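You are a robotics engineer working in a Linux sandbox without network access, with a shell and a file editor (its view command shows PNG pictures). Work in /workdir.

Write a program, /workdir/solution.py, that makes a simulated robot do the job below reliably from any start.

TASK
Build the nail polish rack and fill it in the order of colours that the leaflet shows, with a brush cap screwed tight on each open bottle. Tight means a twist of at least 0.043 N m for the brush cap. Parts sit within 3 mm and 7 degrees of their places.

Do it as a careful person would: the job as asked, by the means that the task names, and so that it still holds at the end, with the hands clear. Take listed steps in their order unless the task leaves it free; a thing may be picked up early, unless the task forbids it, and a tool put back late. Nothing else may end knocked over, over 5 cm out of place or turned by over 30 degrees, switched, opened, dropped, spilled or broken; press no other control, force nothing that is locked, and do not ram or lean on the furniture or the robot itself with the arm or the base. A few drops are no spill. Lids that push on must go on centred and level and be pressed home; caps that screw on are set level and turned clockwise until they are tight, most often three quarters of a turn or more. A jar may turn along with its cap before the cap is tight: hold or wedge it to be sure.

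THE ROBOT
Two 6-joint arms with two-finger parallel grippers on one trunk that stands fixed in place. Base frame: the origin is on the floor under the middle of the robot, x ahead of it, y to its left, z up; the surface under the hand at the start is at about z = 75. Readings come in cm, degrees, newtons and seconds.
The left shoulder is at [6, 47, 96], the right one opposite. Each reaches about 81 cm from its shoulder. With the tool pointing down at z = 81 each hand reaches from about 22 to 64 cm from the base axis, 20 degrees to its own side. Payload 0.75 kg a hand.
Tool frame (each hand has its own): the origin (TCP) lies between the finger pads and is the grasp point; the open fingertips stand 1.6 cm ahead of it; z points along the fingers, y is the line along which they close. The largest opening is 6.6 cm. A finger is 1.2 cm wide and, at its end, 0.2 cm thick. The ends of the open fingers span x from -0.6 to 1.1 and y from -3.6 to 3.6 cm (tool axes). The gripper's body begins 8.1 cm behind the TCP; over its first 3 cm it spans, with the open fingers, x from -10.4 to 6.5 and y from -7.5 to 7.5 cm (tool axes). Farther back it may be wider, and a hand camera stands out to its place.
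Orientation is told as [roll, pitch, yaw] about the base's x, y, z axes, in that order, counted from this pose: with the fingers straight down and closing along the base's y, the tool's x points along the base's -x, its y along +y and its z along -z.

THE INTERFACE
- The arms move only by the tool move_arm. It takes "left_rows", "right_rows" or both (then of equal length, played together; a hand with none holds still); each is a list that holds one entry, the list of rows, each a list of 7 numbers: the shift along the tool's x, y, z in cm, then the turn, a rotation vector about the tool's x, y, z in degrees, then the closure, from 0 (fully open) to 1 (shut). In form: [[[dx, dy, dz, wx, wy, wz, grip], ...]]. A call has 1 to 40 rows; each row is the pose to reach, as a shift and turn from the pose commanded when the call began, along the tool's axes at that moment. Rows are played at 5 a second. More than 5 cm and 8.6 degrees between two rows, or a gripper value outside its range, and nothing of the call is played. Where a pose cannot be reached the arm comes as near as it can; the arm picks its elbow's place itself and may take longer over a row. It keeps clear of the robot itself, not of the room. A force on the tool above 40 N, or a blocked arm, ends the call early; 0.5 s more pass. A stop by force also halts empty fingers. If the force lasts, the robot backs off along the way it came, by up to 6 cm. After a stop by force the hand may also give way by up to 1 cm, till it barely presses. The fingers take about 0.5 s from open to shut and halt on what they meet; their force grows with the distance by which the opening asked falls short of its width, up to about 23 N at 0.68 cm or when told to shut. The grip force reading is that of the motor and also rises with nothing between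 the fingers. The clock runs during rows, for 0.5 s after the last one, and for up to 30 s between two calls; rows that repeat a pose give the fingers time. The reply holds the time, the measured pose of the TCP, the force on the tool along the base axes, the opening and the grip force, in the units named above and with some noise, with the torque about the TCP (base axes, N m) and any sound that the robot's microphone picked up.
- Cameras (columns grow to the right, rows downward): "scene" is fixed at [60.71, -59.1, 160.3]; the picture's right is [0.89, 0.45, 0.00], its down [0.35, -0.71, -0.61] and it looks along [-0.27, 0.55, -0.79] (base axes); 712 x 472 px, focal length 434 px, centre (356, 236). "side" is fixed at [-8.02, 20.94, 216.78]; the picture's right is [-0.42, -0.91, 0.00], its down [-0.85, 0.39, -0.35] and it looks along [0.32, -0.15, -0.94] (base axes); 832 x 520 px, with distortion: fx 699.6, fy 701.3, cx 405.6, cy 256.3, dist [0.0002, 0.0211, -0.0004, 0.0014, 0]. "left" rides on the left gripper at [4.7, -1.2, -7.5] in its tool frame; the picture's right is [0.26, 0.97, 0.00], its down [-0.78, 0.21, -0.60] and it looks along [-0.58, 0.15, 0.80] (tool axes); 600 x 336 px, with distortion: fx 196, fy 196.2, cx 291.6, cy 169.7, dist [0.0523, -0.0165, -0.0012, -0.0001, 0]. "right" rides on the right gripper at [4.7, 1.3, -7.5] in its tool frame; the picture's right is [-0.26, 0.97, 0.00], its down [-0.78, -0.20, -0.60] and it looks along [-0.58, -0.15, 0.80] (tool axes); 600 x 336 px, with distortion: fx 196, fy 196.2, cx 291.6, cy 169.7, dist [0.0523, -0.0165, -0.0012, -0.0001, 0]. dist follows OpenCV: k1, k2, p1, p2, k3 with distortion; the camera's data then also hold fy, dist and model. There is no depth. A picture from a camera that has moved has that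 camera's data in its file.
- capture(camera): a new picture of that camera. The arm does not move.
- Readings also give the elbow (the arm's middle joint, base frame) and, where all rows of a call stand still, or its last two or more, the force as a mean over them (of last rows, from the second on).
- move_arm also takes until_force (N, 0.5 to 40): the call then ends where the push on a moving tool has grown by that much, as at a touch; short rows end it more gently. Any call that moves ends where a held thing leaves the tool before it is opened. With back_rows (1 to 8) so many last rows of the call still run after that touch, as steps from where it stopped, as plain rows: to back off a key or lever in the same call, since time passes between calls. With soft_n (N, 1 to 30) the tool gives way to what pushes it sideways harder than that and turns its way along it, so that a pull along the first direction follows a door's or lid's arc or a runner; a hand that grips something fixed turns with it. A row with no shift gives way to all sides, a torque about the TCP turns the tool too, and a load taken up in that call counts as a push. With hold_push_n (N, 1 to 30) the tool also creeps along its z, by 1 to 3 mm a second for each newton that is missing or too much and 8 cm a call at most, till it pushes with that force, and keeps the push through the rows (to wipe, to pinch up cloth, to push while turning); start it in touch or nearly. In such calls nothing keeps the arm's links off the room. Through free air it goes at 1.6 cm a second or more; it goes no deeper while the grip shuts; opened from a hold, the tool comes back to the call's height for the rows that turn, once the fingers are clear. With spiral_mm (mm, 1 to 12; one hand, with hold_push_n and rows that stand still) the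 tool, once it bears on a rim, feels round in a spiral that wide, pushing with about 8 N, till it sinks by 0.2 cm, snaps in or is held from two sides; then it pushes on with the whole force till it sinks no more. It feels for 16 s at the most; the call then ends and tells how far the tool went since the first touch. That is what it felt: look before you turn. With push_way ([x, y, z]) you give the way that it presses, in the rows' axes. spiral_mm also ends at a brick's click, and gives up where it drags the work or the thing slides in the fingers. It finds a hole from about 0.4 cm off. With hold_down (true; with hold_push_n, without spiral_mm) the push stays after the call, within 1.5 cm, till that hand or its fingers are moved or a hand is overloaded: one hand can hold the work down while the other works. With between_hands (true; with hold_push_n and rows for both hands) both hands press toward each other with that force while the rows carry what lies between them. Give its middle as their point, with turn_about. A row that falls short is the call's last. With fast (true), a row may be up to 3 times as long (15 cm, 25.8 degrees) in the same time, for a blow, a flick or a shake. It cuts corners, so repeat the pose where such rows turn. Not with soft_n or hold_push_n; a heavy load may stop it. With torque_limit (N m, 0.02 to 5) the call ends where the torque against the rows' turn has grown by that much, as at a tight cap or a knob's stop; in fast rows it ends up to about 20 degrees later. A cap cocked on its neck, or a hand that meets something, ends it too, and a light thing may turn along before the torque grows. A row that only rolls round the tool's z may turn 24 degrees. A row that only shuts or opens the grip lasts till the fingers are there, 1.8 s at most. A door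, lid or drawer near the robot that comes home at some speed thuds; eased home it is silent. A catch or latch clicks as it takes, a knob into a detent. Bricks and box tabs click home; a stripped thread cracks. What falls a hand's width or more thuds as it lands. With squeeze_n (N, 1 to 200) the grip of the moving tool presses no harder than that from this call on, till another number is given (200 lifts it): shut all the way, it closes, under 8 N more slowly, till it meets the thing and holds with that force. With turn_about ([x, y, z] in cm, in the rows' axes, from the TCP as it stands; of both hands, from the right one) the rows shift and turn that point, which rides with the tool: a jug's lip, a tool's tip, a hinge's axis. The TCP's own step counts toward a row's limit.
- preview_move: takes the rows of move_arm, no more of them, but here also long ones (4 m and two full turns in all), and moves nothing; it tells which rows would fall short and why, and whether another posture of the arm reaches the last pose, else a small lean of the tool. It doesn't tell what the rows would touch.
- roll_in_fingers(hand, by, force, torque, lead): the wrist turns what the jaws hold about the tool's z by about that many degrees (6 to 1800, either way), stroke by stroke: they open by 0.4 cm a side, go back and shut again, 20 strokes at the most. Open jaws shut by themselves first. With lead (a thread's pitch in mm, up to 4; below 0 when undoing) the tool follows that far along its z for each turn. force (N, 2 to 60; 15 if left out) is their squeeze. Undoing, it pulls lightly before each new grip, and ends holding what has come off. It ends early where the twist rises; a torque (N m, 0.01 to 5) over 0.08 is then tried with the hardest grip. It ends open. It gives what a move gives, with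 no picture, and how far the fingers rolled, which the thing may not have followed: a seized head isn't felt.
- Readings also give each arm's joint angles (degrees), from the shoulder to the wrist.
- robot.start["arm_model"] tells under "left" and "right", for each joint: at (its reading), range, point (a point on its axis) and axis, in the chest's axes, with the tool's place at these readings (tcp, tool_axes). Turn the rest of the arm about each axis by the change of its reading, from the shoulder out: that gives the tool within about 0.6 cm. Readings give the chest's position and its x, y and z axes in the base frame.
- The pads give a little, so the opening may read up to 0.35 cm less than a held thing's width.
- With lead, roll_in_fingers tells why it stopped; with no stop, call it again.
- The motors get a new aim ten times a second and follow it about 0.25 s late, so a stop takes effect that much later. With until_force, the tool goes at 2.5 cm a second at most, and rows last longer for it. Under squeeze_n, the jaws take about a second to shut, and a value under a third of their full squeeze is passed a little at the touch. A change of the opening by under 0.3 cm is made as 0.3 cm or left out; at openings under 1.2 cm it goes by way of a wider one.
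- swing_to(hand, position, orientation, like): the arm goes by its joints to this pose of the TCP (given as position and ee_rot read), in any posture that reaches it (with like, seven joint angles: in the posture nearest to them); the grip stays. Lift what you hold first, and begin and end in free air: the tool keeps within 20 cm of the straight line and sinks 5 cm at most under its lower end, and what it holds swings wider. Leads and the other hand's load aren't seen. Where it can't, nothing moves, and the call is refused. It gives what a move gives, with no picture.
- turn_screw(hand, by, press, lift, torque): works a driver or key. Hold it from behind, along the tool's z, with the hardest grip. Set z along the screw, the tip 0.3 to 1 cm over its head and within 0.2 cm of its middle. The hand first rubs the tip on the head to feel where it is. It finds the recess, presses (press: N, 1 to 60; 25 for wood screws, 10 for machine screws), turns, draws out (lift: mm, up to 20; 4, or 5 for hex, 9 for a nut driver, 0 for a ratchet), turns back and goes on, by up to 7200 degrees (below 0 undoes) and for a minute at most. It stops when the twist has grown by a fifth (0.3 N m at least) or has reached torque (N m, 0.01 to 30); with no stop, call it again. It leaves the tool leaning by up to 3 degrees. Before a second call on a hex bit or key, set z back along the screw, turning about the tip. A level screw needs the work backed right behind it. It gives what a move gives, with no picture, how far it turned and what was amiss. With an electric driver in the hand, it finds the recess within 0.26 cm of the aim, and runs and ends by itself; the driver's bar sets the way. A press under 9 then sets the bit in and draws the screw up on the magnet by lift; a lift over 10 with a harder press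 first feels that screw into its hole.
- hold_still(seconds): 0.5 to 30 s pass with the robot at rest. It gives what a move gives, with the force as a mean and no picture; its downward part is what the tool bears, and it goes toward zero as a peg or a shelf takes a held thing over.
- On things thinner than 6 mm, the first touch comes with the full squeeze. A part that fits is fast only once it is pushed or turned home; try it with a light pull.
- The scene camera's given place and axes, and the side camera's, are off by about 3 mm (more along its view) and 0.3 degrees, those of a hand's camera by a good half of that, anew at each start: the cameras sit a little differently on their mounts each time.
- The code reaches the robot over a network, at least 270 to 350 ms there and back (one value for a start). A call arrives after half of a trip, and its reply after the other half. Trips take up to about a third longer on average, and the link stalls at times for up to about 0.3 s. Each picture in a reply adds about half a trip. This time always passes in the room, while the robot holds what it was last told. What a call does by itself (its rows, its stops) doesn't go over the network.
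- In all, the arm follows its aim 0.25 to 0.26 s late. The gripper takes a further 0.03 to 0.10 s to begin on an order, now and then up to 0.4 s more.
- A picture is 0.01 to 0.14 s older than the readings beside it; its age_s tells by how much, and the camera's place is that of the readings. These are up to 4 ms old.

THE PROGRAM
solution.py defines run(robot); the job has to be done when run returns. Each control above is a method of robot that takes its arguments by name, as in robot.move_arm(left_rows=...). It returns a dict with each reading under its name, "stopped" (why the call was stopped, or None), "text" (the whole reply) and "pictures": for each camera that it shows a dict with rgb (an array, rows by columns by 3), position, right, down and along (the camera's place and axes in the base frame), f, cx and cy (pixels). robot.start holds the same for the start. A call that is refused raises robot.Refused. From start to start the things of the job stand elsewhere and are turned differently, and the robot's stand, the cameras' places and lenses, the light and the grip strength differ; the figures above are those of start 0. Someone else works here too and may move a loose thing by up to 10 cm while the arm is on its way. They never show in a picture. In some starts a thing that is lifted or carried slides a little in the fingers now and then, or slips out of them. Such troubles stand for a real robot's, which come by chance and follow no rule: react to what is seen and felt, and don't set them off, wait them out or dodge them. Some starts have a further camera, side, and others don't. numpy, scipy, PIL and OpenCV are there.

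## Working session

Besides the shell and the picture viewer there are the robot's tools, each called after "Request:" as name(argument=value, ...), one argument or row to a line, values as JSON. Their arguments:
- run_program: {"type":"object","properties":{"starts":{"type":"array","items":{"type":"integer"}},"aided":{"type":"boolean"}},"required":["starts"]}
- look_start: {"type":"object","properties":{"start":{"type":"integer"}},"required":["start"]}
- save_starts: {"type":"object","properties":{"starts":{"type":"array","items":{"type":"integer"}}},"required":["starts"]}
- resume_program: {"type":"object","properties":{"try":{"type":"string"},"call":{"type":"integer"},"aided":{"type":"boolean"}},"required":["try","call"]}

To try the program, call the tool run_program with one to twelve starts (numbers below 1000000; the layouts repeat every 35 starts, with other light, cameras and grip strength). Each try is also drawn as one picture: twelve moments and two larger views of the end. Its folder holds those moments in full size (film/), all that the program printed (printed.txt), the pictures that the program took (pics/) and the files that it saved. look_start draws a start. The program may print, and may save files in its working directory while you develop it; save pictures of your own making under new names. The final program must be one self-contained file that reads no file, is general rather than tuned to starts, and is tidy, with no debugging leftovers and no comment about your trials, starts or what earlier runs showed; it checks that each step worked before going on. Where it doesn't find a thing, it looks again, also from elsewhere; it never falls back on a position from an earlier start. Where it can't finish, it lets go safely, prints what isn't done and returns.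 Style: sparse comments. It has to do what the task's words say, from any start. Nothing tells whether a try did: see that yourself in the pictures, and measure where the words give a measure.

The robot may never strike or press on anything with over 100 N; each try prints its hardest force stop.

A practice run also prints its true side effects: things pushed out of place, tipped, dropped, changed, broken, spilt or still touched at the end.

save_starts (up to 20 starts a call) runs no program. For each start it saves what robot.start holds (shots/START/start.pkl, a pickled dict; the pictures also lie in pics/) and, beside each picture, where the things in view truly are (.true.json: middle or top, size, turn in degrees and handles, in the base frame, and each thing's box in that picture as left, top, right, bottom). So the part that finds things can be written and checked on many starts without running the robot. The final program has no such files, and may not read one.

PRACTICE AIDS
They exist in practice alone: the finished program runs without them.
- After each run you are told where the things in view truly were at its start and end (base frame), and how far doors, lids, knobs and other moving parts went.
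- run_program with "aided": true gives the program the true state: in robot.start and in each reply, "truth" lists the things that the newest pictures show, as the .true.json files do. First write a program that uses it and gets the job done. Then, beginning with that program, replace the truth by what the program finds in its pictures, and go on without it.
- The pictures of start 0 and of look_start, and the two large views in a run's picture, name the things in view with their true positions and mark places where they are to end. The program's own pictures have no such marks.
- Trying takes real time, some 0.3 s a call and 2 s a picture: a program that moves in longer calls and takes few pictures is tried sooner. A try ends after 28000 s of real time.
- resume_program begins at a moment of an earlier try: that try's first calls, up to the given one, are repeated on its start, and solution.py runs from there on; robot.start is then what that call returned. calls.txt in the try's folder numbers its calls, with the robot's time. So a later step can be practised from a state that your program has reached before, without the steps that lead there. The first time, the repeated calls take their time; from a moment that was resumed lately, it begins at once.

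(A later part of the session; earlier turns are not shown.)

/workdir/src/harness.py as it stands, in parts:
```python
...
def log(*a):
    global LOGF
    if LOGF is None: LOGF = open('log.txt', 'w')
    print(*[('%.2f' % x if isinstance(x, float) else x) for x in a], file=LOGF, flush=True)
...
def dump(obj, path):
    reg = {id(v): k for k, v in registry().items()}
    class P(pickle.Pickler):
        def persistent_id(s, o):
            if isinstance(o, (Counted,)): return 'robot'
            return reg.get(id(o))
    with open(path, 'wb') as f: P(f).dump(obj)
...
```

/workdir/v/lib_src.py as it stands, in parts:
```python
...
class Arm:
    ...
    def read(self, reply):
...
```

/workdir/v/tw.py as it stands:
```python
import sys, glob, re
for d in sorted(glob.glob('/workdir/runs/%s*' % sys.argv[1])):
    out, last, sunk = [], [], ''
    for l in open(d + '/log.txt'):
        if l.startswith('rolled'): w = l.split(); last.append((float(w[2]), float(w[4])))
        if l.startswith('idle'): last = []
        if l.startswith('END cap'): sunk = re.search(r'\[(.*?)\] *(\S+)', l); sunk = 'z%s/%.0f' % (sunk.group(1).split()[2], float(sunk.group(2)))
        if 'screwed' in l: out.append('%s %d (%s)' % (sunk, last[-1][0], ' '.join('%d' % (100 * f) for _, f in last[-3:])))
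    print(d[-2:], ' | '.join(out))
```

```bash
cd /workdir; cat parts/m_screw.py; ./lg 053_start71 'rolled|twister|screwed' | tail -60
```

```text
# ---------------------------------------------------------------- screwing a cap on

PITCH, CAP_WIDTH, GRIP_HEIGHT, HOVER = 0.33, 1.65, CAP_SEAT + 1.55, 3.6
ROLL_LIMIT, LEAST_TURN, NEARLY_HOME, MOST_TURN = 146, 300, 630, 1500
SCREW_SQUEEZE, TIGHT = 19, 0.06
LOWERING = np.array([0, 1, 0, 0, 0, 0])


class Twister:
    """A hand that stands straight over a bottle and rolls about the bottle's axis, feeling the twist step by step."""

    def __init__(self, world, bottle):
        self.world, self.bottle = world, bottle
        self.arm = world.nearest_first(bottle.at)[0]
        self.idle, self.felt = [], [0.0]

    def joints(self, roll, away=(0, 0, 0)):
        """Joint angles with the wrist on the bottle's axis, at a roll, and the fingertips round the cap."""
        at = apply(self.bottle.T, (0, 0, NECK_TOP))
        at[2] = self.bottle.place.T[2, 3] + GRIP_HEIGHT
        tips, yaw = pose(ry(-PAD_X / (HAND + TIP) / RAD)) @ shift(-PAD_X, 0, -TIP), 0
        for _ in range(3):
            q = self.arm.solve(pose(rz(yaw) @ FINGERS_DOWN, at + away) @ tips)
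            if q is None:
                raise Failed(f'the hand does not reach over the {self.bottle}')
            yaw += wrap(q[5] - roll)
        return q

    def tool(self, roll, height=0.0):
        return self.arm.pose_of(self.joints(roll, height * UP))

    def opening(self, roll):
        solids = self.world.obstacles(without=[self.bottle])
        return next((width for width in (4.2, 3.4) if clearance(solids, self.tool(roll), width) > 0.1), 2.8)

    def feel_friction(self):
        for roll in range(10, 60, 10):
            self.arm.sweep([self.joints(roll - ROLL_LIMIT, HOVER * UP)])
            self.idle.append(self.arm.torque)
        log('idle', np.array(self.idle))  #dbg

    def grip(self, roll):
        """True if the cap is between the fingers."""
        arm = self.arm
        arm.sweep([self.joints(roll, HOVER * UP)])
        if abs(arm.width - self.opening(roll)) > 0.3:
            arm.open_to(self.opening(roll))
        self.world.track(self.bottle, self.world.look(arm), 0.1)
        arm.line(self.tool(roll, 1.4), 0.5)
        if arm.miss(self.tool(roll, 1.4))[2] > 0.8:
            return False
        arm.trim(self.tool(roll, 1.4), 0.1, weights=(1, 1, 0.15))
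        arm.line(self.tool(roll), 0.35)
        log('twister', arm.miss(self.tool(roll)), arm.width, state(arm))  #dbg
        return arm.shut_on(CAP_WIDTH, SCREW_SQUEEZE)

    def is_tight(self):
        """The fewer readings speak for it, the higher they have to be."""
        return any(sum(self.felt[-count:]) > TIGHT * np.sqrt(8 * count) for count in range(2, 9))

    def stride(self):
        if max(self.felt[-2:]) > 0.8 * TIGHT:
            return 8
        return 49 if self.bottle.turned < NEARLY_HOME else 18

    def roll(self, sense):
        """Roll while bearing down, so that the bottle stays in its pocket, till the cap is tight or the wrist is at its end."""
        arm = self.arm
        away, width = arm.miss(self.tool(arm.q[5]))[2] * UP, arm.width
        while sense * arm.q[5] < ROLL_LIMIT - 5 and arm.width > width - 0.15 and not self.is_tight():
            start, by = arm.q[5], sense * min(self.stride(), ROLL_LIMIT - sense * arm.q[5])
            turns = np.linspace(0, by, int(abs(by) / 7.5) + 2)[1:]
            path = [self.joints(start + turned, away - PITCH * turned / 360 * UP) for turned in turns]
            if arm.follow(path, False, arm.bearing(arm.T[:3, 3], 2), LOWERING)['stopped']:
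                return
            away = away - PITCH * by / 360 * UP - 0.4 * arm.miss(self.tool(arm.q[5])) * (1, 1, 0)
            away[:2] = np.clip(away[:2], -0.3, 0.3)
            self.bottle.turned = max(self.bottle.turned + by, 0)
            if sense > 0:
                self.felt.append(arm.torque - np.median(self.idle))
                self.idle += [arm.torque] * bool(self.felt[-1] < TIGHT)
            log('rolled', arm.q[5], self.bottle.turned, 'felt %.3f tq %.3f' % (self.felt[-1], arm.torque), away, arm.miss(self.tool(arm.q[5])), state(arm))  #dbg

    def stroke(self, sense):
        arm = self.arm
        if self.grip(-sense * ROLL_LIMIT):
            self.roll(sense)
        held = abs(arm.width - CAP_WIDTH) < 0.45
        arm.release(min(self.opening(arm.q[5]), 3.4))
        arm.line(self.tool(arm.q[5], HOVER), 0.7)
        if not held:
            raise Lost(self.bottle, 'has no cap where the fingers feel for it')

    def tighten(self):
        """Turn the cap stroke by stroke till it resists with more than the twist that is asked for."""
        bottle = self.bottle
        for _ in range(9):
            self.stroke(1)
            checkpoint('stroke')  #dbg
            if self.is_tight() and bottle.turned > LEAST_TURN:
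                return
            if self.is_tight():
                # A cap that binds this early is cocked.
                self.felt = [0.0]
                self.stroke(-1)
            elif bottle.turned > MOST_TURN:
                break
        raise Failed(f'the cap on the {bottle} does not tighten')


def screw(world, bottle):
    hand = Twister(world, bottle)
    world.park(hand.arm.other)
    world.go(hand.arm, hand.joints(-ROLL_LIMIT, HOVER * UP))
    hand.feel_friction()
    hand.tighten()
rolled -46.30 687.54 felt -.027 tq .008 [-.12 -. -.23] [.01 -.05 -.21] F [. -. 9.] w 1.62
rolled -28.42 705.54 felt -.018 tq .014 [-.13 .01 -.25] [.03 -.02 -.2 ] F [-4. -9. 3.] w 1.62
rolled -10.98 723.54 felt .072 tq .101 [-.14 .02 -.27] [.02 -.04 -.22] F [2. 5. 9.] w 1.62
rolled -3.66 731.54 felt .124 tq .153 [-.14 .04 -.27] [. -.04 -.24] F [1. -1. 7.] w 1.62
rolled 3.17 739.54 felt .193 tq .222 [-.13 .05 -.28] [-.02 -.03 -.25] F [4. 4. 8.] w 1.62
== ck 1070 screwed t=2228 cpu=91
twister [.09 -.04 .17] 4.21 F [1. -3. 4.] w 4.21
rolled -97.02 49.00 felt .013 tq .030 [-.02 -.01 . ] [.05 .02 .03] F [1. -4. 8.] w 1.69
rolled -48.36 98.00 felt -.053 tq -.029 [-.01 -.01 -.04] [-.02 . .02] F [-1. 2. 5.] w 1.69
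rolled .16 147.00 felt -.008 tq .009 [-.02 -.03 -.09] [.02 .05 -.01] F [. -3. 8.] w 1.69
rolled 48.82 196.00 felt -.018 tq -.005 [-.04 -.01 -.13] [.04 -.05 -.04] F [-1. 2. 5.] w 1.69
rolled 97.64 245.00 felt .017 tq .026 [-.06 -.02 -.18] [.06 .03 -.13] F [4. -8. 11.] w 1.69
rolled 145.50 293.36 felt .039 tq .052 [-.08 -.02 -.22] [.05 -. -.15] F [3. -6. 10.] w 1.69
twister [-.04 -.01 .11] 4.21 F [. -3. 5.] w 4.21
rolled -96.66 342.36 felt -.007 tq .010 [-.03 .04 -.01] [.07 -.11 .03] F [-2. 3. 4.] w 1.66
rolled -47.95 391.36 felt .065 tq .078 [-.07 .06 -.06] [.1 -.04 -.03] F [3. -9. 13.] w 1.66
rolled -40.13 399.36 felt .029 tq .042 [-.11 .06 -.07] [.09 .01 -.04] F [5. -12. 11.] w 1.66
rolled -32.23 407.36 felt -.033 tq -.016 [-.13 .05 -.07] [.07 .03 -.05] F [5. -8. 10.] w 1.66
rolled 16.73 456.36 felt .020 tq .034 [-.12 .03 -.12] [-.03 .04 -.05] F [2. -5. 9.] w 1.66
rolled 65.46 505.36 felt .063 tq .080 [-.07 .05 -.16] [-.12 -.05 -.08] F [-3. 9. 2.] w 1.66
rolled 73.41 513.36 felt .042 tq .059 [-.03 .05 -.17] [-.1 -. -.14] F [1. -4. 9.] w 1.66
rolled 81.35 521.36 felt .013 tq .035 [-. .06 -.18] [-.08 -. -.12] F [-3. 4. 4.] w 1.66
rolled 130.62 570.36 felt .065 tq .090 [.02 .03 -.22] [-.07 .07 -.18] F [-1. 2. 7.] w 1.66
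rolled 138.43 578.36 felt .027 tq .053 [.04 -. -.23] [-.05 .07 -.16] F [-6. 11. 2.] w 1.66
rolled 146.16 585.93 felt .025 tq .053 [.05 .02 -.24] [-.03 -.06 -.15] F [-4. 7. 4.] w 1.66
twister [-.09 -.03 .03] 4.18 F [2. -3. 4.] w 4.18
rolled -97.03 634.93 felt .064 tq .094 [.02 .01 -.13] [-.06 -.02 -.12] F [-2. 2. 7.] w 1.62
rolled -89.62 642.93 felt .031 tq .061 [.04 .01 -.13] [-.05 -.02 -.11] F [-6. 12. 2.] w 1.62
rolled -82.02 650.93 felt -.030 tq .002 [.06 .04 -.14] [-.04 -.06 -.11] F [-8. 13. 3.] w 1.62
rolled -64.47 668.93 felt .000 tq .030 [.06 .07 -.16] [. -.07 -.16] F [3. -10. 14.] w 1.62
rolled -46.79 686.93 felt -.021 tq .009 [.05 .08 -.17] [.02 -.04 -.17] F [-. -1. 8.] w 1.62
rolled -29.18 704.93 felt .035 tq .065 [.04 .06 -.19] [.03 .07 -.17] F [-2. 4. 4.] w 1.62
rolled -11.56 722.93 felt .027 tq .057 [.04 .06 -.21] [-. -.01 -.16] F [-3. 6. 3.] w 1.62
rolled 5.40 740.93 felt .188 tq .218 [.02 .05 -.22] [.04 .02 -.19] F [-2. 2. 6.] w 1.62
rolled 12.61 748.93 felt .235 tq .266 [. .05 -.23] [.05 -. -.24] F [1. -3. 8.] w 1.66
== ck 1182 screwed t=2461 cpu=101
twister [-.03 .02 .09] 4.21 F [1. -3. 4.] w 4.21
rolled -97.61 49.00 felt -.054 tq -.011 [.01 -.02 -.08] [-.03 .05 -.05] F [. -1. 6.] w 1.69
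rolled -49.14 98.00 felt -.045 tq -.027 [. -.02 -.13] [.02 . -.1 ] F [-5. 9. 3.] w 1.69
rolled -.39 147.00 felt .004 tq -.003 [-.02 -. -.17] [.05 -.04 -.12] F [-6. 10. 2.] w 1.69
rolled 48.16 196.00 felt .021 tq .017 [-.01 .03 -.22] [-.02 -.1 -.17] F [. . 4.] w 1.69
rolled 96.67 245.00 felt .064 tq .061 [.01 .02 -.26] [-.05 .03 -.25] F [4. -9. 13.] w 1.69
rolled 104.33 253.00 felt .052 tq .050 [.05 .04 -.27] [-.08 -.05 -.25] F [-2. 2. 7.] w 1.69
rolled 112.00 261.00 felt .076 tq .083 [.07 .03 -.28] [-.05 .02 -.23] F [-4. 6. 4.] w 1.69
rolled 119.36 269.00 felt .046 tq .053 [.09 .05 -.28] [-.06 -.03 -.26] F [-1. -1. 8.] w 1.69
rolled 126.81 277.00 felt .067 tq .084 [.1 .05 -.29] [-.03 . -.23] F [-3. 5. 4.] w 1.69
rolled 134.43 285.00 felt -.019 tq -.002 [.11 .06 -.3 ] [-.02 -.04 -.24] F [-1. -1. 8.] w 1.69
rolled 141.88 293.00 felt .087 tq .094 [.12 .07 -.31] [-.02 -.03 -.26] F [2. -6. 12.] w 1.69
twister [.03 -.04 -.09] 4.18 F [2. -3. 4.] w 4.18
rolled -138.73 301.00 felt .033 tq .040 [-.01 .05 -.14] [.03 -.13 -.16] F [3. -4. 13.] w 1.69
rolled -131.28 309.00 felt .090 tq .107 [-.03 .1 -.15] [.04 -.12 -.16] F [4. -7. 14.] w 1.69
rolled -123.43 317.00 felt -.025 tq -.008 [-.05 .13 -.16] [.05 -.06 -.18] F [4. -8. 14.] w 1.69
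rolled -115.85 325.00 felt .061 tq .069 [-.06 .17 -.17] [.03 -.1 -.19] F [4. -8. 15.] w 1.69
rolled -108.18 333.00 felt .062 tq .069 [-.06 .18 -.17] [.01 -.04 -.19] F [5. -7. 13.] w 1.69
rolled -100.50 341.00 felt .075 tq .082 [-.06 .18 -.18] [-. . -.18] F [4. -7. 12.] w 1.69
rolled -92.66 349.00 felt .093 tq .101 [-.06 .18 -.19] [-.01 . -.2 ] F [1. -2. 10.] w 1.69
rolled -84.99 357.00 felt .082 tq .089 [-.05 .17 -.19] [-.02 .03 -.2 ] F [2. -6. 10.] w 1.69
rolled -77.02 365.00 felt .023 tq .030 [-.04 .15 -.2 ] [-.04 .05 -.21] F [1. -3. 9.] w 1.69
rolled -69.65 373.00 felt .091 tq .108 [-.03 .1 -.21] [-.01 .14 -.18] F [-3. 4. 3.] w 1.69
== ck 1303 screwed t=2715 cpu=112
```

```bash
cd /workdir; python3 v/tw.py 053
```

```text
62 z0.1/1 757 (9 13 21) | z-0.04/2 745 (6 11 9) | z0.02/1 767 (9 9 12) | z0.08/1 756 (14 7 12)
68 z0.15/0 757 (11 6 9) | z0.09/1 765 (6 3 12) | z-0.14/0 760 (13 4 15) | z0.07/0 740 (8 11 10)
70 z0.04/1 758 (9 12 13) | z0.05/2 755 (9 14 17) | z-0.1/1 748 (2 5 19) | z-0.2/0 742 (7 9 13)
71 z0.6/1 707 (7 6 17) | z0.09/1 739 (7 12 19) | z-0.15/1 748 (2 18 23) | z-0./0 373 (8 2 9)
72 z0.08/3 743 (5 10 16) | z0.19/1 750 (13 6 20) | z0.06/2 741 (7 9 15) | z-0.09/1 742 (5 14 12)
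73 z0.46/1 751 (1 8 18) | z-0.09/1 760 (12 4 19) | z-0.09/1 733 (3 9 18) | z0.21/1 751 (0 19 14)
74 z-0.14/1 753 (2 18 18) | z0.05/2 745 (11 11 15) | z0.11/1 740 (6 13 16) | z0.09/0 746 (8 3 7)
75 z-0.02/1 757 (13 9 6) | z-0.06/1 765 (3 11 19) | z0.07/1 750 (4 14 9) | z-0.11/0 782 (4 2 9)
76 z-0.04/1 759 (14 6 20) | z0.1/1 751 (4 14 15) | z0.04/2 736 (9 8 10) | z0.11/1 748 (11 7 21)
77 z-0.07/1 743 (0 4 20) | z-0.01/0 760 (9 7 21) | z0.06/0 751 (2 15 14) | z0.09/1 738 (6 13 11)
78 z0.1/2 744 (10 12 14) | z0.32/2 828 (6 5 15) | z-0.05/3 763 (4 3 21) | z0./5 767 (6 15 17)
80 z-0.15/0 723 (10 9 13) | z0.08/1 752 (12 10 8) | z0.03/1 757 (5 9 13) | z0.03/1 755 (4 9 13)
```

```bash
cd /workdir; cat parts/f_arm.py; cat v/tw.py; grep -l "rolled -\?[0-9.]* [0-9.]* felt" runs/05[0-3]*/log.txt | wc -l
```

```text
# ---------------------------------------------------------------- arms

# Spreads of an arm's errors: its mount, its joints' zeros, their give under weight, and the tool on the wrist.
ARM_SPREAD = [0.5, 0.5, 0.5, 0.5, 0.5, 0.5, 1.5, 1.8, 1.8, 1.8, 1.8, 1.0,
              0, 0.12, 0.15, 0.5, 0.5, 0, 0.3, 0.3, 0.3, 1.8, 1.8, 1.8]
WANDER = np.array([0.05, 0.05, 0.05, 0.15, 0.15, 0.15])
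NOT_WORTH_TURNING = np.array([0.04, 0.05, 0.07, 0.14, 0.1, 0.25])
GIVE = np.array([1.33, 0.216, 0.252, 5.5, 1.55, 5.5])  # degrees for each N m


class Play:
    """The band in which friction lets each joint rest off its command. Its width is learnt on the way."""

    SCATTER = np.array([0.1, 0.12, 0.15, 0.16, 0.15, 0.22])

    def __init__(self):
        self.scale = np.ones(6)
        self.P = np.tile(np.diag([1.0, 0.2 ** 2]), (6, 1, 1))

    def band(self, q):
        load = weight_torques(q)
        half = np.array([0.15, 0.05, 0.1, 0.1, 0.17, 0.15]) + np.array([0, 0.17, 0.07, 0, 0, 0]) * np.abs(load)
        return np.array([0, 0.17, 0.1, 2.0, 0.8, 0]) * load, half * self.scale

    def command(self, q, sense):
        middle, half = self.band(q)
        return q - middle + sense * half

    def loosen(self, way):
        self.P[:, 0, 0] += min(way, 60) * 0.05 ** 2
        self.P[:, 1, 1] = np.minimum(self.P[:, 1, 1] + way * 0.006 ** 2, 0.2 ** 2)

    def learn(self, q, command, sense):
        """The command, corrected by where the joints that were driven have come to rest."""
        H = np.c_[np.ones(6), -sense * self.band(q)[1] / self.scale] * np.abs(sense)[:, None]
        PH = np.einsum('jab,jb->ja', self.P, H)
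        gain = PH / (dots(H, PH) + self.SCATTER ** 2)[:, None]
        step = gain * (self.command(q, sense) - command)[:, None]
        self.P -= gain[:, :, None] * PH[:, None]
        self.scale = np.clip(self.scale + step[:, 1], 0.5, 1.8)
        return command + step[:, 0]


class Stance:
    """One reading of an arm."""

    def __init__(self, arm, T, joints):
        T = shift(-SHOULDER[arm.name]) @ T
        exact = inverse(T)
        self.q = exact if exact is not None and np.abs(exact - joints).max() < 1.5 else joints
        self.rest = inv(forward(self.q)) @ T
        self.load = weight_torques(self.q)


class Arm:
    def __init__(self, robot, known, name):
        self.robot, self.known, self.name = robot, known, name
        self.part = known.block(ARM_SPREAD)
        self.wander_part = known.block(WANDER)
        self.eye_part = known.block([0.17, 0.17, 0.2, 0.2, 0.2, 0.2])
        self.stance = self.held = self.view = self.other = self.white = None
        self.read(robot.start)
        self.eye = inv(self.reading) @ View(robot.start['pictures'][name]).given
        self.play, self.command, self.sense = Play(), self.q.copy(), np.zeros(6)
        self.grip = self.held_width = 0.0

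    def read(self, reply):
        def value(key):
            return reply[f'{self.name}_{key}']
        side = -1 if self.name == 'left' else 1
        self.joints = np.array(value('joint angles'))[[0, 1, 3, 4, 5, 6]] * (side, 1, 1, side, 1, side)
        self.width = value('grip_width')
        roll, pitch, yaw = value('ee_rot')
        self.observe(pose(rz(yaw) @ ry(pitch) @ rx(roll) @ FINGERS_DOWN, value('position')))
        self.torque = -self.reading[:3, 2] @ value('wrist_torque')
        return reply

    def observe(self, reading):
        if self.stance:
            far, turned = gap(self.reading, reading)
            self.known.fade(self.wander_part, np.exp(-far / 25 - turned / 60 - 0.002), WANDER)
        self.reading, self.stance = reading, Stance(self, reading, self.joints)

    @property
    def q(self):
        return self.stance.q

    @property
    def T(self):
        return self.pose_at(self.stance)

    @property
    def mount(self):
        return shift(SHOULDER[self.name]) @ twist(self.known.x[self.part][:6])

    def true_joints(self, q, load):
        errors = self.known.x[self.part]
        return q + errors[6:12] + errors[12:18] * load

    def tool(self, now=True):
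        return twist(self.known.x[self.part][18:] + self.known.x[self.wander_part] * now)

    def pose_at(self, stance):
        return self.mount @ forward(self.true_joints(stance.q, stance.load)) @ stance.rest @ self.tool(stance is self.stance)

    def pose_of(self, q):
        return self.mount @ forward(self.true_joints(q, weight_torques(q))) @ self.tool()

    def jacobian(self, stance=None):
        stance = stance or self.stance
        T, mount = self.pose_at(stance), self.mount
        _, axes, points = links(self.true_joints(stance.q, stance.load))
        axes = axes @ mount[:3, :3].T
        joints = np.hstack([cross(apply(mount, points), axes) * RAD, axes]).T
        J = self.known.own(self.wander_part, T) * (stance is self.stance)
        J[:, self.part] = np.hstack([adjoint(mount), joints, joints * stance.load, adjoint(T)])
        return J

    def solve(self, T, exact=True):
        """Joint readings at which the tool truly stands at T, or None."""
        true = inverse(inv(self.mount) @ T @ inv(self.tool()))
        if true is None:
            return None
        q = true - self.known.x[self.part][6:12]
        if exact:
            q = q - self.known.x[self.part][12:18] * weight_torques(q)
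        return q

    def look(self):
        self.view = View(self.robot.capture(camera=self.name)['pictures'][self.name], self)
        return self.view

    def send(self, commands, grips=None, **options):
        """Play joint commands as rows."""
        back, grips = inv(forward(self.command)), np.clip([self.grip] if grips is None else grips, 0, 1)
        reply = self.move([[*untwist(back @ forward(command)), grips[min(k, len(grips) - 1)]]
                           for k, command in enumerate(commands)], **options)
        self.command = np.array(commands[-1])
        if reply['stopped']:
            self.command = self.play.command(self.q, 0)
            self.play.P[:, 0, 0] = 1
            if self.held:
                self.move([[0] * 6 + [self.grip]] * 4)
        if self.held and self.width < self.held_width - min(0.35, 0.6 * self.held_width):
            thing, self.held = self.held, None
            thing.vanish()
            raise Lost(thing, 'has slipped out of the fingers')
        return reply

    def move(self, rows, **options):
        rows = np.array(rows, float).tolist()
        try:
            reply = self.robot.move_arm(**{f'{self.name}_rows': [rows]}, **options)
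        except self.robot.Refused as refusal:
            raise Failed(f'a move was refused: {refusal}') from refusal
        self.grip = rows[-1][6]
        self.other.read(reply)
        return self.read(reply)

    def commands_for(self, path, bias, driven):
        """Commands that make up for friction along a path of joint angles, in steps that a row allows.
        Joints with a sign in driven are driven that way all along."""
        commands, at, self.sense = [self.command], self.q, np.zeros(6)
        ahead = np.array([*path[2:], path[-1], path[-1]])[:len(path)]
        bias = np.broadcast_to(bias, (len(path), 6))
        for q, soon, extra in zip([at, *path], [ahead[0], *ahead], [bias[0], *bias]):
            turning = np.abs(soon - at) > NOT_WORTH_TURNING
            self.sense = np.where(driven, driven, np.where(turning, np.sign(soon - at), self.sense))
            at = np.where((q - at) * self.sense > 0, q, at)
            lead = 0.8 if len(commands) == 1 else 1
            last, command = commands[-1], self.play.command(at, lead * self.sense) + extra
            far, turned = gap(forward(last), forward(command))
            count = int(max(far / 4.6, turned / 7.9, np.abs(command - last).max() / 14)) + 1
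            commands += [last + (command - last) * (k + 1) / count for k in range(count)]
        return commands[1:]

    def follow(self, path, free=True, bias=0.0, driven=0, **options):
        start = self.reading
        commands = self.commands_for(path, bias, driven)
        for k in range(0, len(commands), 40):
            reply = self.send(commands[k:k + 40], **options)
            if reply['stopped']:
                return reply
        far, turned = gap(start, self.reading)
        self.play.loosen(far + turned / 3)
        if free:
            self.command = self.play.learn(self.q, self.command, self.sense)
        return reply

    def sweep(self, stops, speed=1.0):
        """Go through these joint angles, easing in and out."""
        stops = np.array([self.q, *stops])
        rows = [0.0]
        for a, b in zip(stops, stops[1:]):
            poses = [forward(a + (b - a) * s) for s in np.linspace(0, 1, 5)]
            rows.append(rows[-1] + 1e-3 + 4 * max(max(np.divide(gap(A, B), (4.2, 7.4))) for A, B in zip(poses, poses[1:])))
        count = int(rows[-1] / speed) + 3
        pace = np.minimum(1, np.minimum(np.arange(1, count + 1) / 2.0, np.arange(count, 0, -1) ** 1.5 / 5.0))
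        along = np.cumsum(pace) / pace.sum() * rows[-1]
        return self.follow(np.array([np.interp(along, rows, stops[:, j]) for j in range(6)]).T)

    def path_to(self, T, shares):
        start = self.T
        path = [self.solve(between(start, T, s)) for s in shares]
        if any(q is None for q in path):
            raise Failed('a pose is out of reach')
        return path

    def line(self, T, step=1.0, **options):
        """Go straight to T."""
        far, turned = gap(self.T, T)
        count = int(max(far / step, turned / (3 * step))) + 2
        return self.follow(self.path_to(T, 1 - (1 - np.arange(1, count + 1) / count) ** 1.6), **options)

    def levers(self, point):
        """How each joint moves a point, and its axis."""
        _, axes, points = links(self.q)
        return cross(axes, point - apply(self.mount, points)), axes

    def bearing(self, point, force):
        """How far the joints give when the tool bears down on a point."""
        return -GIVE * self.levers(point)[0][:, 2] * force / 100

    def press(self, T, point, force, sway=0.0, twirl=0.0):
        """Go to T and bear down on a point, in such a way that the soft joints do not push it aside.
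        Meanwhile these joints can sway the point (cm) and twirl the tool about the upright (degrees)."""
        bias, (moves, axes) = self.bearing(point, force), self.levers(point)
        if not sway:
            return self.line(T, 0.3, free=False, bias=bias)
        soft = GIVE > 1
        J = np.hstack([moves * RAD, axes * (0.03, 0.03, 0.1)]).T * soft
        time = np.arange(1, 17)
        size = np.sin(np.minimum(time / 15, 1) * np.pi) ** 0.5
        wanted = np.zeros((16, 6))
        wanted[:, 0], wanted[:, 1], wanted[:, 5] = sway * np.cos(time), sway * np.sin(time), 0.1 * twirl * np.sin(1.45 * time)
        bias = bias + size[:, None] * wanted @ J @ np.linalg.inv(J.T @ J + 0.05 ** 2 * np.eye(6))
        return self.follow(self.path_to(T, np.minimum(time / 13, 1)), False, bias)

    def miss(self, T, point=(0, 0, 0)):
        """How far a point of the tool is from where it would be with the tool at T (world axes)."""
        return apply(self.T, point) - apply(T, point)

    def trim(self, T, within=0.1, point=(0, 0, 0), tries=4, weights=(1, 1, 0.5)):
        for _ in range(tries):
            if norm(self.miss(T, point) * weights) < within and gap(self.T, T)[1] < 0.7:
                break
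            self.line(T, 0.3)

    def open_to(self, width):
        self.send([self.command] * 2, [1 - width / OPEN], squeeze_n=200)

    def shut_on(self, width, squeeze=200):
        """Close gently on something of this width. True if it is there."""
        self.send([self.command] * 5, [1 - (self.width + width) / 2 / OPEN, 1 - width / OPEN, 1], squeeze_n=squeeze)
        self.held_width = self.width
        return abs(self.width + 0.1 - width) < 0.3

    def release(self, opening):
        self.send([self.command] * 4, 1 - np.linspace(self.width, opening, 3) / OPEN, squeeze_n=200)
import sys, glob, re
for d in sorted(glob.glob('/workdir/runs/%s*' % sys.argv[1])):
    out, last, sunk = [], [], ''
    for l in open(d + '/log.txt'):
        if l.startswith('rolled'): w = l.split(); last.append((float(w[2]), float(w[4])))
        if l.startswith('idle'): last = []
        if l.startswith('END cap'): sunk = re.search(r'\[(.*?)\] *(\S+)', l); sunk = 'z%s/%.0f' % (sunk.group(1).split()[2], float(sunk.group(2)))
        if 'screwed' in l: out.append('%s %d (%s)' % (sunk, last[-1][0], ' '.join('%d' % (100 * f) for _, f in last[-3:])))
    print(d[-2:], ' | '.join(out))
25
```

```bash
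cd /workdir; cat src/harness.py | head -150; ls runs/053_start71 | head -50; sed -n 1280,1303p runs/053_start71/calls.txt | cut -c1-400
```

```text
import pickle, os, io, time, traceback
np.set_printoptions(precision=2, suppress=True, linewidth=200)
LOGF = None
def log(*a):
    global LOGF
    if LOGF is None: LOGF = open('log.txt', 'w')
    print(*[('%.2f' % x if isinstance(x, float) else x) for x in a], file=LOGF, flush=True)
def registry():
    r = {k: v for k, v in globals().items() if isinstance(v, (type, Shape)) and getattr(v, '__module__', __name__) == Shape.__module__}
    for k, d in globals().items():
        if isinstance(d, dict) and not k.startswith('_'):
            r.update({f'{k}[{j}]': v for j, v in d.items() if isinstance(v, Shape)})
    return r
class Counted:
    most = 1550
    def __init__(s, robot, n=0): s.r = robot; s.n = n; s.start = robot.start; s.Refused = robot.Refused; s.truth = robot.start.get('truth'); s.time = 0; s.last = None
    def __getattr__(s, k):
        f = getattr(s.r, k)
        def call(**a):
            if s.n > s.most: raise RuntimeError('too long')
            s.n += 1; r = f(**a); s.last = r if 'left_ft_force' in r else s.last; s.time = r.get('time', s.time)
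            if r.get('truth'): s.truth = r['truth']
            if r.get('stopped'): log('   #%d stopped:' % s.n, r['stopped'])
            for l in r['text'].split('\n'):
                if l and not l.startswith(('time','left_','right_','left joints','right joints','chest','truth','stops so','stopped')) and k!='capture': log('   #%d' % s.n, l[:400])
            return r
        return call
def dump(obj, path):
    reg = {id(v): k for k, v in registry().items()}
    class P(pickle.Pickler):
        def persistent_id(s, o):
            if isinstance(o, (Counted,)): return 'robot'
            return reg.get(id(o))
    with open(path, 'wb') as f: P(f).dump(obj)
def undump(path, robot):
    reg = dict(registry(), robot=robot)
    class U(pickle.Unpickler):
        def persistent_load(s, k): return reg[k]
    return U(open(path, 'rb')).load()
JOB = None
def checkpoint(name):
    R = JOB.world.robot
    for a in JOB.world.arms.values():
        if a.view: a.view.cache = {}
    for v in sum(getattr(JOB.world, 'views', None) or [], []): v.cache = {}
    dump(JOB, 'ck_%04d.pkl' % R.n); log('== ck', R.n, name, 't=%.0f' % R.time, 'cpu=%.0f' % time.process_time()); JOB.world.views = None
def resumed(robot):
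    if robot.start.get('time', 1) == 0: return None
    d, n = open('/workdir/resume.txt').read().split()
    return undump('/workdir/runs/%s/ck_%04d.pkl' % (d, int(n)), Counted(robot, int(n)))
calls.txt
ck_0068.pkl
ck_0090.pkl
ck_0107.pkl
ck_0138.pkl
ck_0165.pkl
ck_0199.pkl
ck_0229.pkl
ck_0258.pkl
ck_0284.pkl
ck_0308.pkl
ck_0332.pkl
ck_0357.pkl
ck_0394.pkl
ck_0419.pkl
ck_0480.pkl
ck_0528.pkl
ck_0592.pkl
ck_0672.pkl
ck_0748.pkl
ck_0793.pkl
ck_0821.pkl
ck_0865.pkl
ck_0900.pkl
ck_0923.pkl
ck_0940.pkl
ck_0956.pkl
ck_0979.pkl
ck_1013.pkl
ck_1036.pkl
ck_1052.pkl
ck_1070.pkl
ck_1119.pkl
ck_1141.pkl
ck_1164.pkl
ck_1182.pkl
ck_1211.pkl
ck_1257.pkl
ck_1283.pkl
ck_1303.pkl
film
film.png
log.txt
pics
printed.txt
snap
solution.py
1280 2669.5 s move_arm
1281 2670.9 s move_arm
1282 2672.6 s move_arm
1283 2675.1 s move_arm
1284 2683.9 s move_arm
1285 2685.2 s move_arm
1286 2686.6 s move_arm
1287 2687.0 s capture
1288 2689.5 s move_arm
1289 2690.9 s move_arm
1290 2693.0 s move_arm
1291 2695.1 s move_arm
1292 2696.6 s move_arm
1293 2698.1 s move_arm
1294 2699.5 s move_arm
1295 2701.0 s move_arm
1296 2702.4 s move_arm
1297 2703.9 s move_arm
1298 2705.4 s move_arm
1299 2706.8 s move_arm
1300 2708.4 s move_arm
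1301 2709.8 s move_arm
1302 2712.7 s move_arm
1303 2715.1 s move_arm
```

```bash
cd /workdir; cat > v/tw2.py <<'EOF'
import sys, glob, re
import numpy as np
caps=[]
for d in sorted(glob.glob('/workdir/runs/0[45][0-9]_*')):
    try: L=open(d+'/log.txt').read().split('\n')
    except: continue
    cur=[]; idle=None
    for l in L:
        if l.startswith('idle'): cur=[]; idle=[float(x) for x in re.findall(r'-?\d*\.\d*',l) if x not in('.','-.')]
        if l.startswith('rolled') and 'tq' in l:
            w=l.split()
            F=re.search(r'F \[(.*?)\]',l).group(1).split()
            F=[float(x) if x not in('.','-.') else 0 for x in F]
            cur.append((float(w[1]),float(w[2]),float(w[4]),float(w[6]),*F))
        if 'screwed' in l and cur: caps.append((d[-12:],np.array(cur),idle)); cur=[]
print(len(caps))
ends=np.array([c[1][-1,1] for c in caps])
print(np.sort(ends).astype(int))
print('back strokes',[c[0] for c in caps if (np.diff(c[1][:,1])<0).any()])
A=np.vstack([c[1] for c in caps if c[1][-1,1]<790])
for lo in list(range(0,650,100))+list(range(650,800,10)):
    hi=lo+(100 if lo<600 else 50 if lo<650 else 10)
    m=(A[:,1]>=lo)&(A[:,1]<hi)
    if m.sum(): print(lo,m.sum(),'felt %.3f sd %.3f  max %.3f min %.3f'%(A[m,2].mean(),A[m,2].std(),A[m,2].max(),A[m,2].min()))
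m=A[:,1]<700
X=np.c_[np.ones(m.sum()),A[m,4:7],np.abs(A[m,4:6]).sum(1)]
b=np.linalg.lstsq(X,A[m,2],rcond=None)[0]; print(b, (A[m,2]-X@b).std())
for n,c,idle in caps:
    f=c[:,2]; t=c[:,1]
    s=[max(f[max(0,i+1-k):i+1].sum()/np.sqrt(8*k) for k in range(2,9)) for i in range(len(f))]
    s=np.array(s)
    e=t<min(t[-1]-60,700)
    if e.any() and s[e].max()>0.042: print(n,'%.3f'%s[e].max(),t[e][s[e].argmax()],t[-1], np.round(idle,2))
import pickle; pickle.dump(caps,open('/tmp/caps.pkl','wb'))
EOF
python3 v/tw2.py; ./lg 053_start71 'idle'
```

```text
194
[ 373  450  707  712  721  723  723  724  724  731  731  731  731  732
  732  732  732  732  732  732  732  733  733  733  733  733  733  733
  733  733  733  733  733  733  734  734  734  734  734  734  735  735
  736  736  736  736  737  737  737  738  738  738  738  738  738  739
  739  739  739  739  739  739  740  740  740  740  740  740  740  740
  740  740  741  741  741  741  741  741  741  741  741  741  741  742
  742  742  742  742  742  742  743  743  743  743  744  744  744  744
  744  744  745  745  745  745  745  746  746  747  747  747  747  748
  748  748  748  748  749  749  749  749  749  749  749  750  750  750
  750  750  750  751  751  751  751  751  751  751  751  751  751  752
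  752  752  752  752  753  753  753  753  754  754  755  755  756  757
  757  757  757  758  759  759  759  759  760  760  760  760  761  763
  764  765  765  767  767  767  777  782  783  786  792  816  818  821
  825  828  831  847  847  854  860  876  895  918 1007 1014]
back strokes ['/053_start68']
0 385 felt 0.003 sd 0.031  max 0.087 min -0.091
100 379 felt -0.005 sd 0.031  max 0.093 min -0.095
200 459 felt 0.015 sd 0.032  max 0.110 min -0.070
300 429 felt 0.006 sd 0.030  max 0.108 min -0.081
400 374 felt -0.006 sd 0.029  max 0.106 min -0.069
500 468 felt 0.012 sd 0.028  max 0.084 min -0.075
600 203 felt 0.012 sd 0.028  max 0.108 min -0.043
650 173 felt 0.002 sd 0.029  max 0.078 min -0.064
660 37 felt 0.007 sd 0.033  max 0.068 min -0.049
670 158 felt 0.000 sd 0.028  max 0.076 min -0.071
680 119 felt -0.003 sd 0.027  max 0.056 min -0.078
690 64 felt -0.002 sd 0.028  max 0.078 min -0.078
700 161 felt 0.022 sd 0.032  max 0.179 min -0.037
710 48 felt 0.051 sd 0.036  max 0.147 min -0.055
720 179 felt 0.064 sd 0.031  max 0.167 min -0.023
730 139 felt 0.117 sd 0.052  max 0.288 min 0.011
740 137 felt 0.128 sd 0.056  max 0.276 min 0.005
750 58 felt 0.128 sd 0.054  max 0.227 min 0.034
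760 17 felt 0.136 sd 0.055  max 0.215 min 0.028
770 4 felt 0.101 sd 0.048  max 0.175 min 0.043
780 3 felt 0.134 sd 0.039  max 0.185 min 0.090
[ 6.17230448e-04 -1.08047002e-05  7.99746557e-05  6.53088641e-04
 -1.12938325e-04] 0.03054404967152472
/048_start36 0.045 669.11 747.11 [-0.    0.03  0.06  0.02  0.02]
/048_start37 0.042 584.55 739.55 [0.02 0.02 0.01 0.02 0.04]
/049_start57 0.050 179.0 712.41 [ 0.    0.01  0.07 -0.01  0.03]
/049_start59 0.050 97.0 918.34 [ 0.01  0.01 -0.01  0.02 -0.01]
/051_start54 0.045 352.31 744.12 [ 0.01  0.02 -0.   -0.01 -0.  ]
/051_start64 0.050 277.0 752.0 [0.03 0.01 0.02 0.01 0.09]
/052_start60 0.059 651.88 737.88 [0.04 0.01 0.04 0.04 0.09]
/052_start65 0.051 317.68 737.04 [ 0.05  0.07  0.09 -0.01 -0.  ]
/053_start68 0.063 285.0 757.75 [ 0.05  0.   -0.01 -0.04 -0.  ]
/053_start70 0.043 358.0 755.0 [ 0.05  0.04  0.02  0.02 -0.02]
/053_start71 0.054 309.0 373.0 [-0.01  0.07 -0.02  0.05  0.04]
/053_start80 0.047 301.0 752.41 [ 0.04  0.02  0.05 -0.    0.07]
idle [.03 .05 .06 .07 .03]
idle [. -.01 .06 .04 .02]
idle [-.01 .02 -.02 .06 .05]
idle [-.01 .07 -.02 .05 .04]
```

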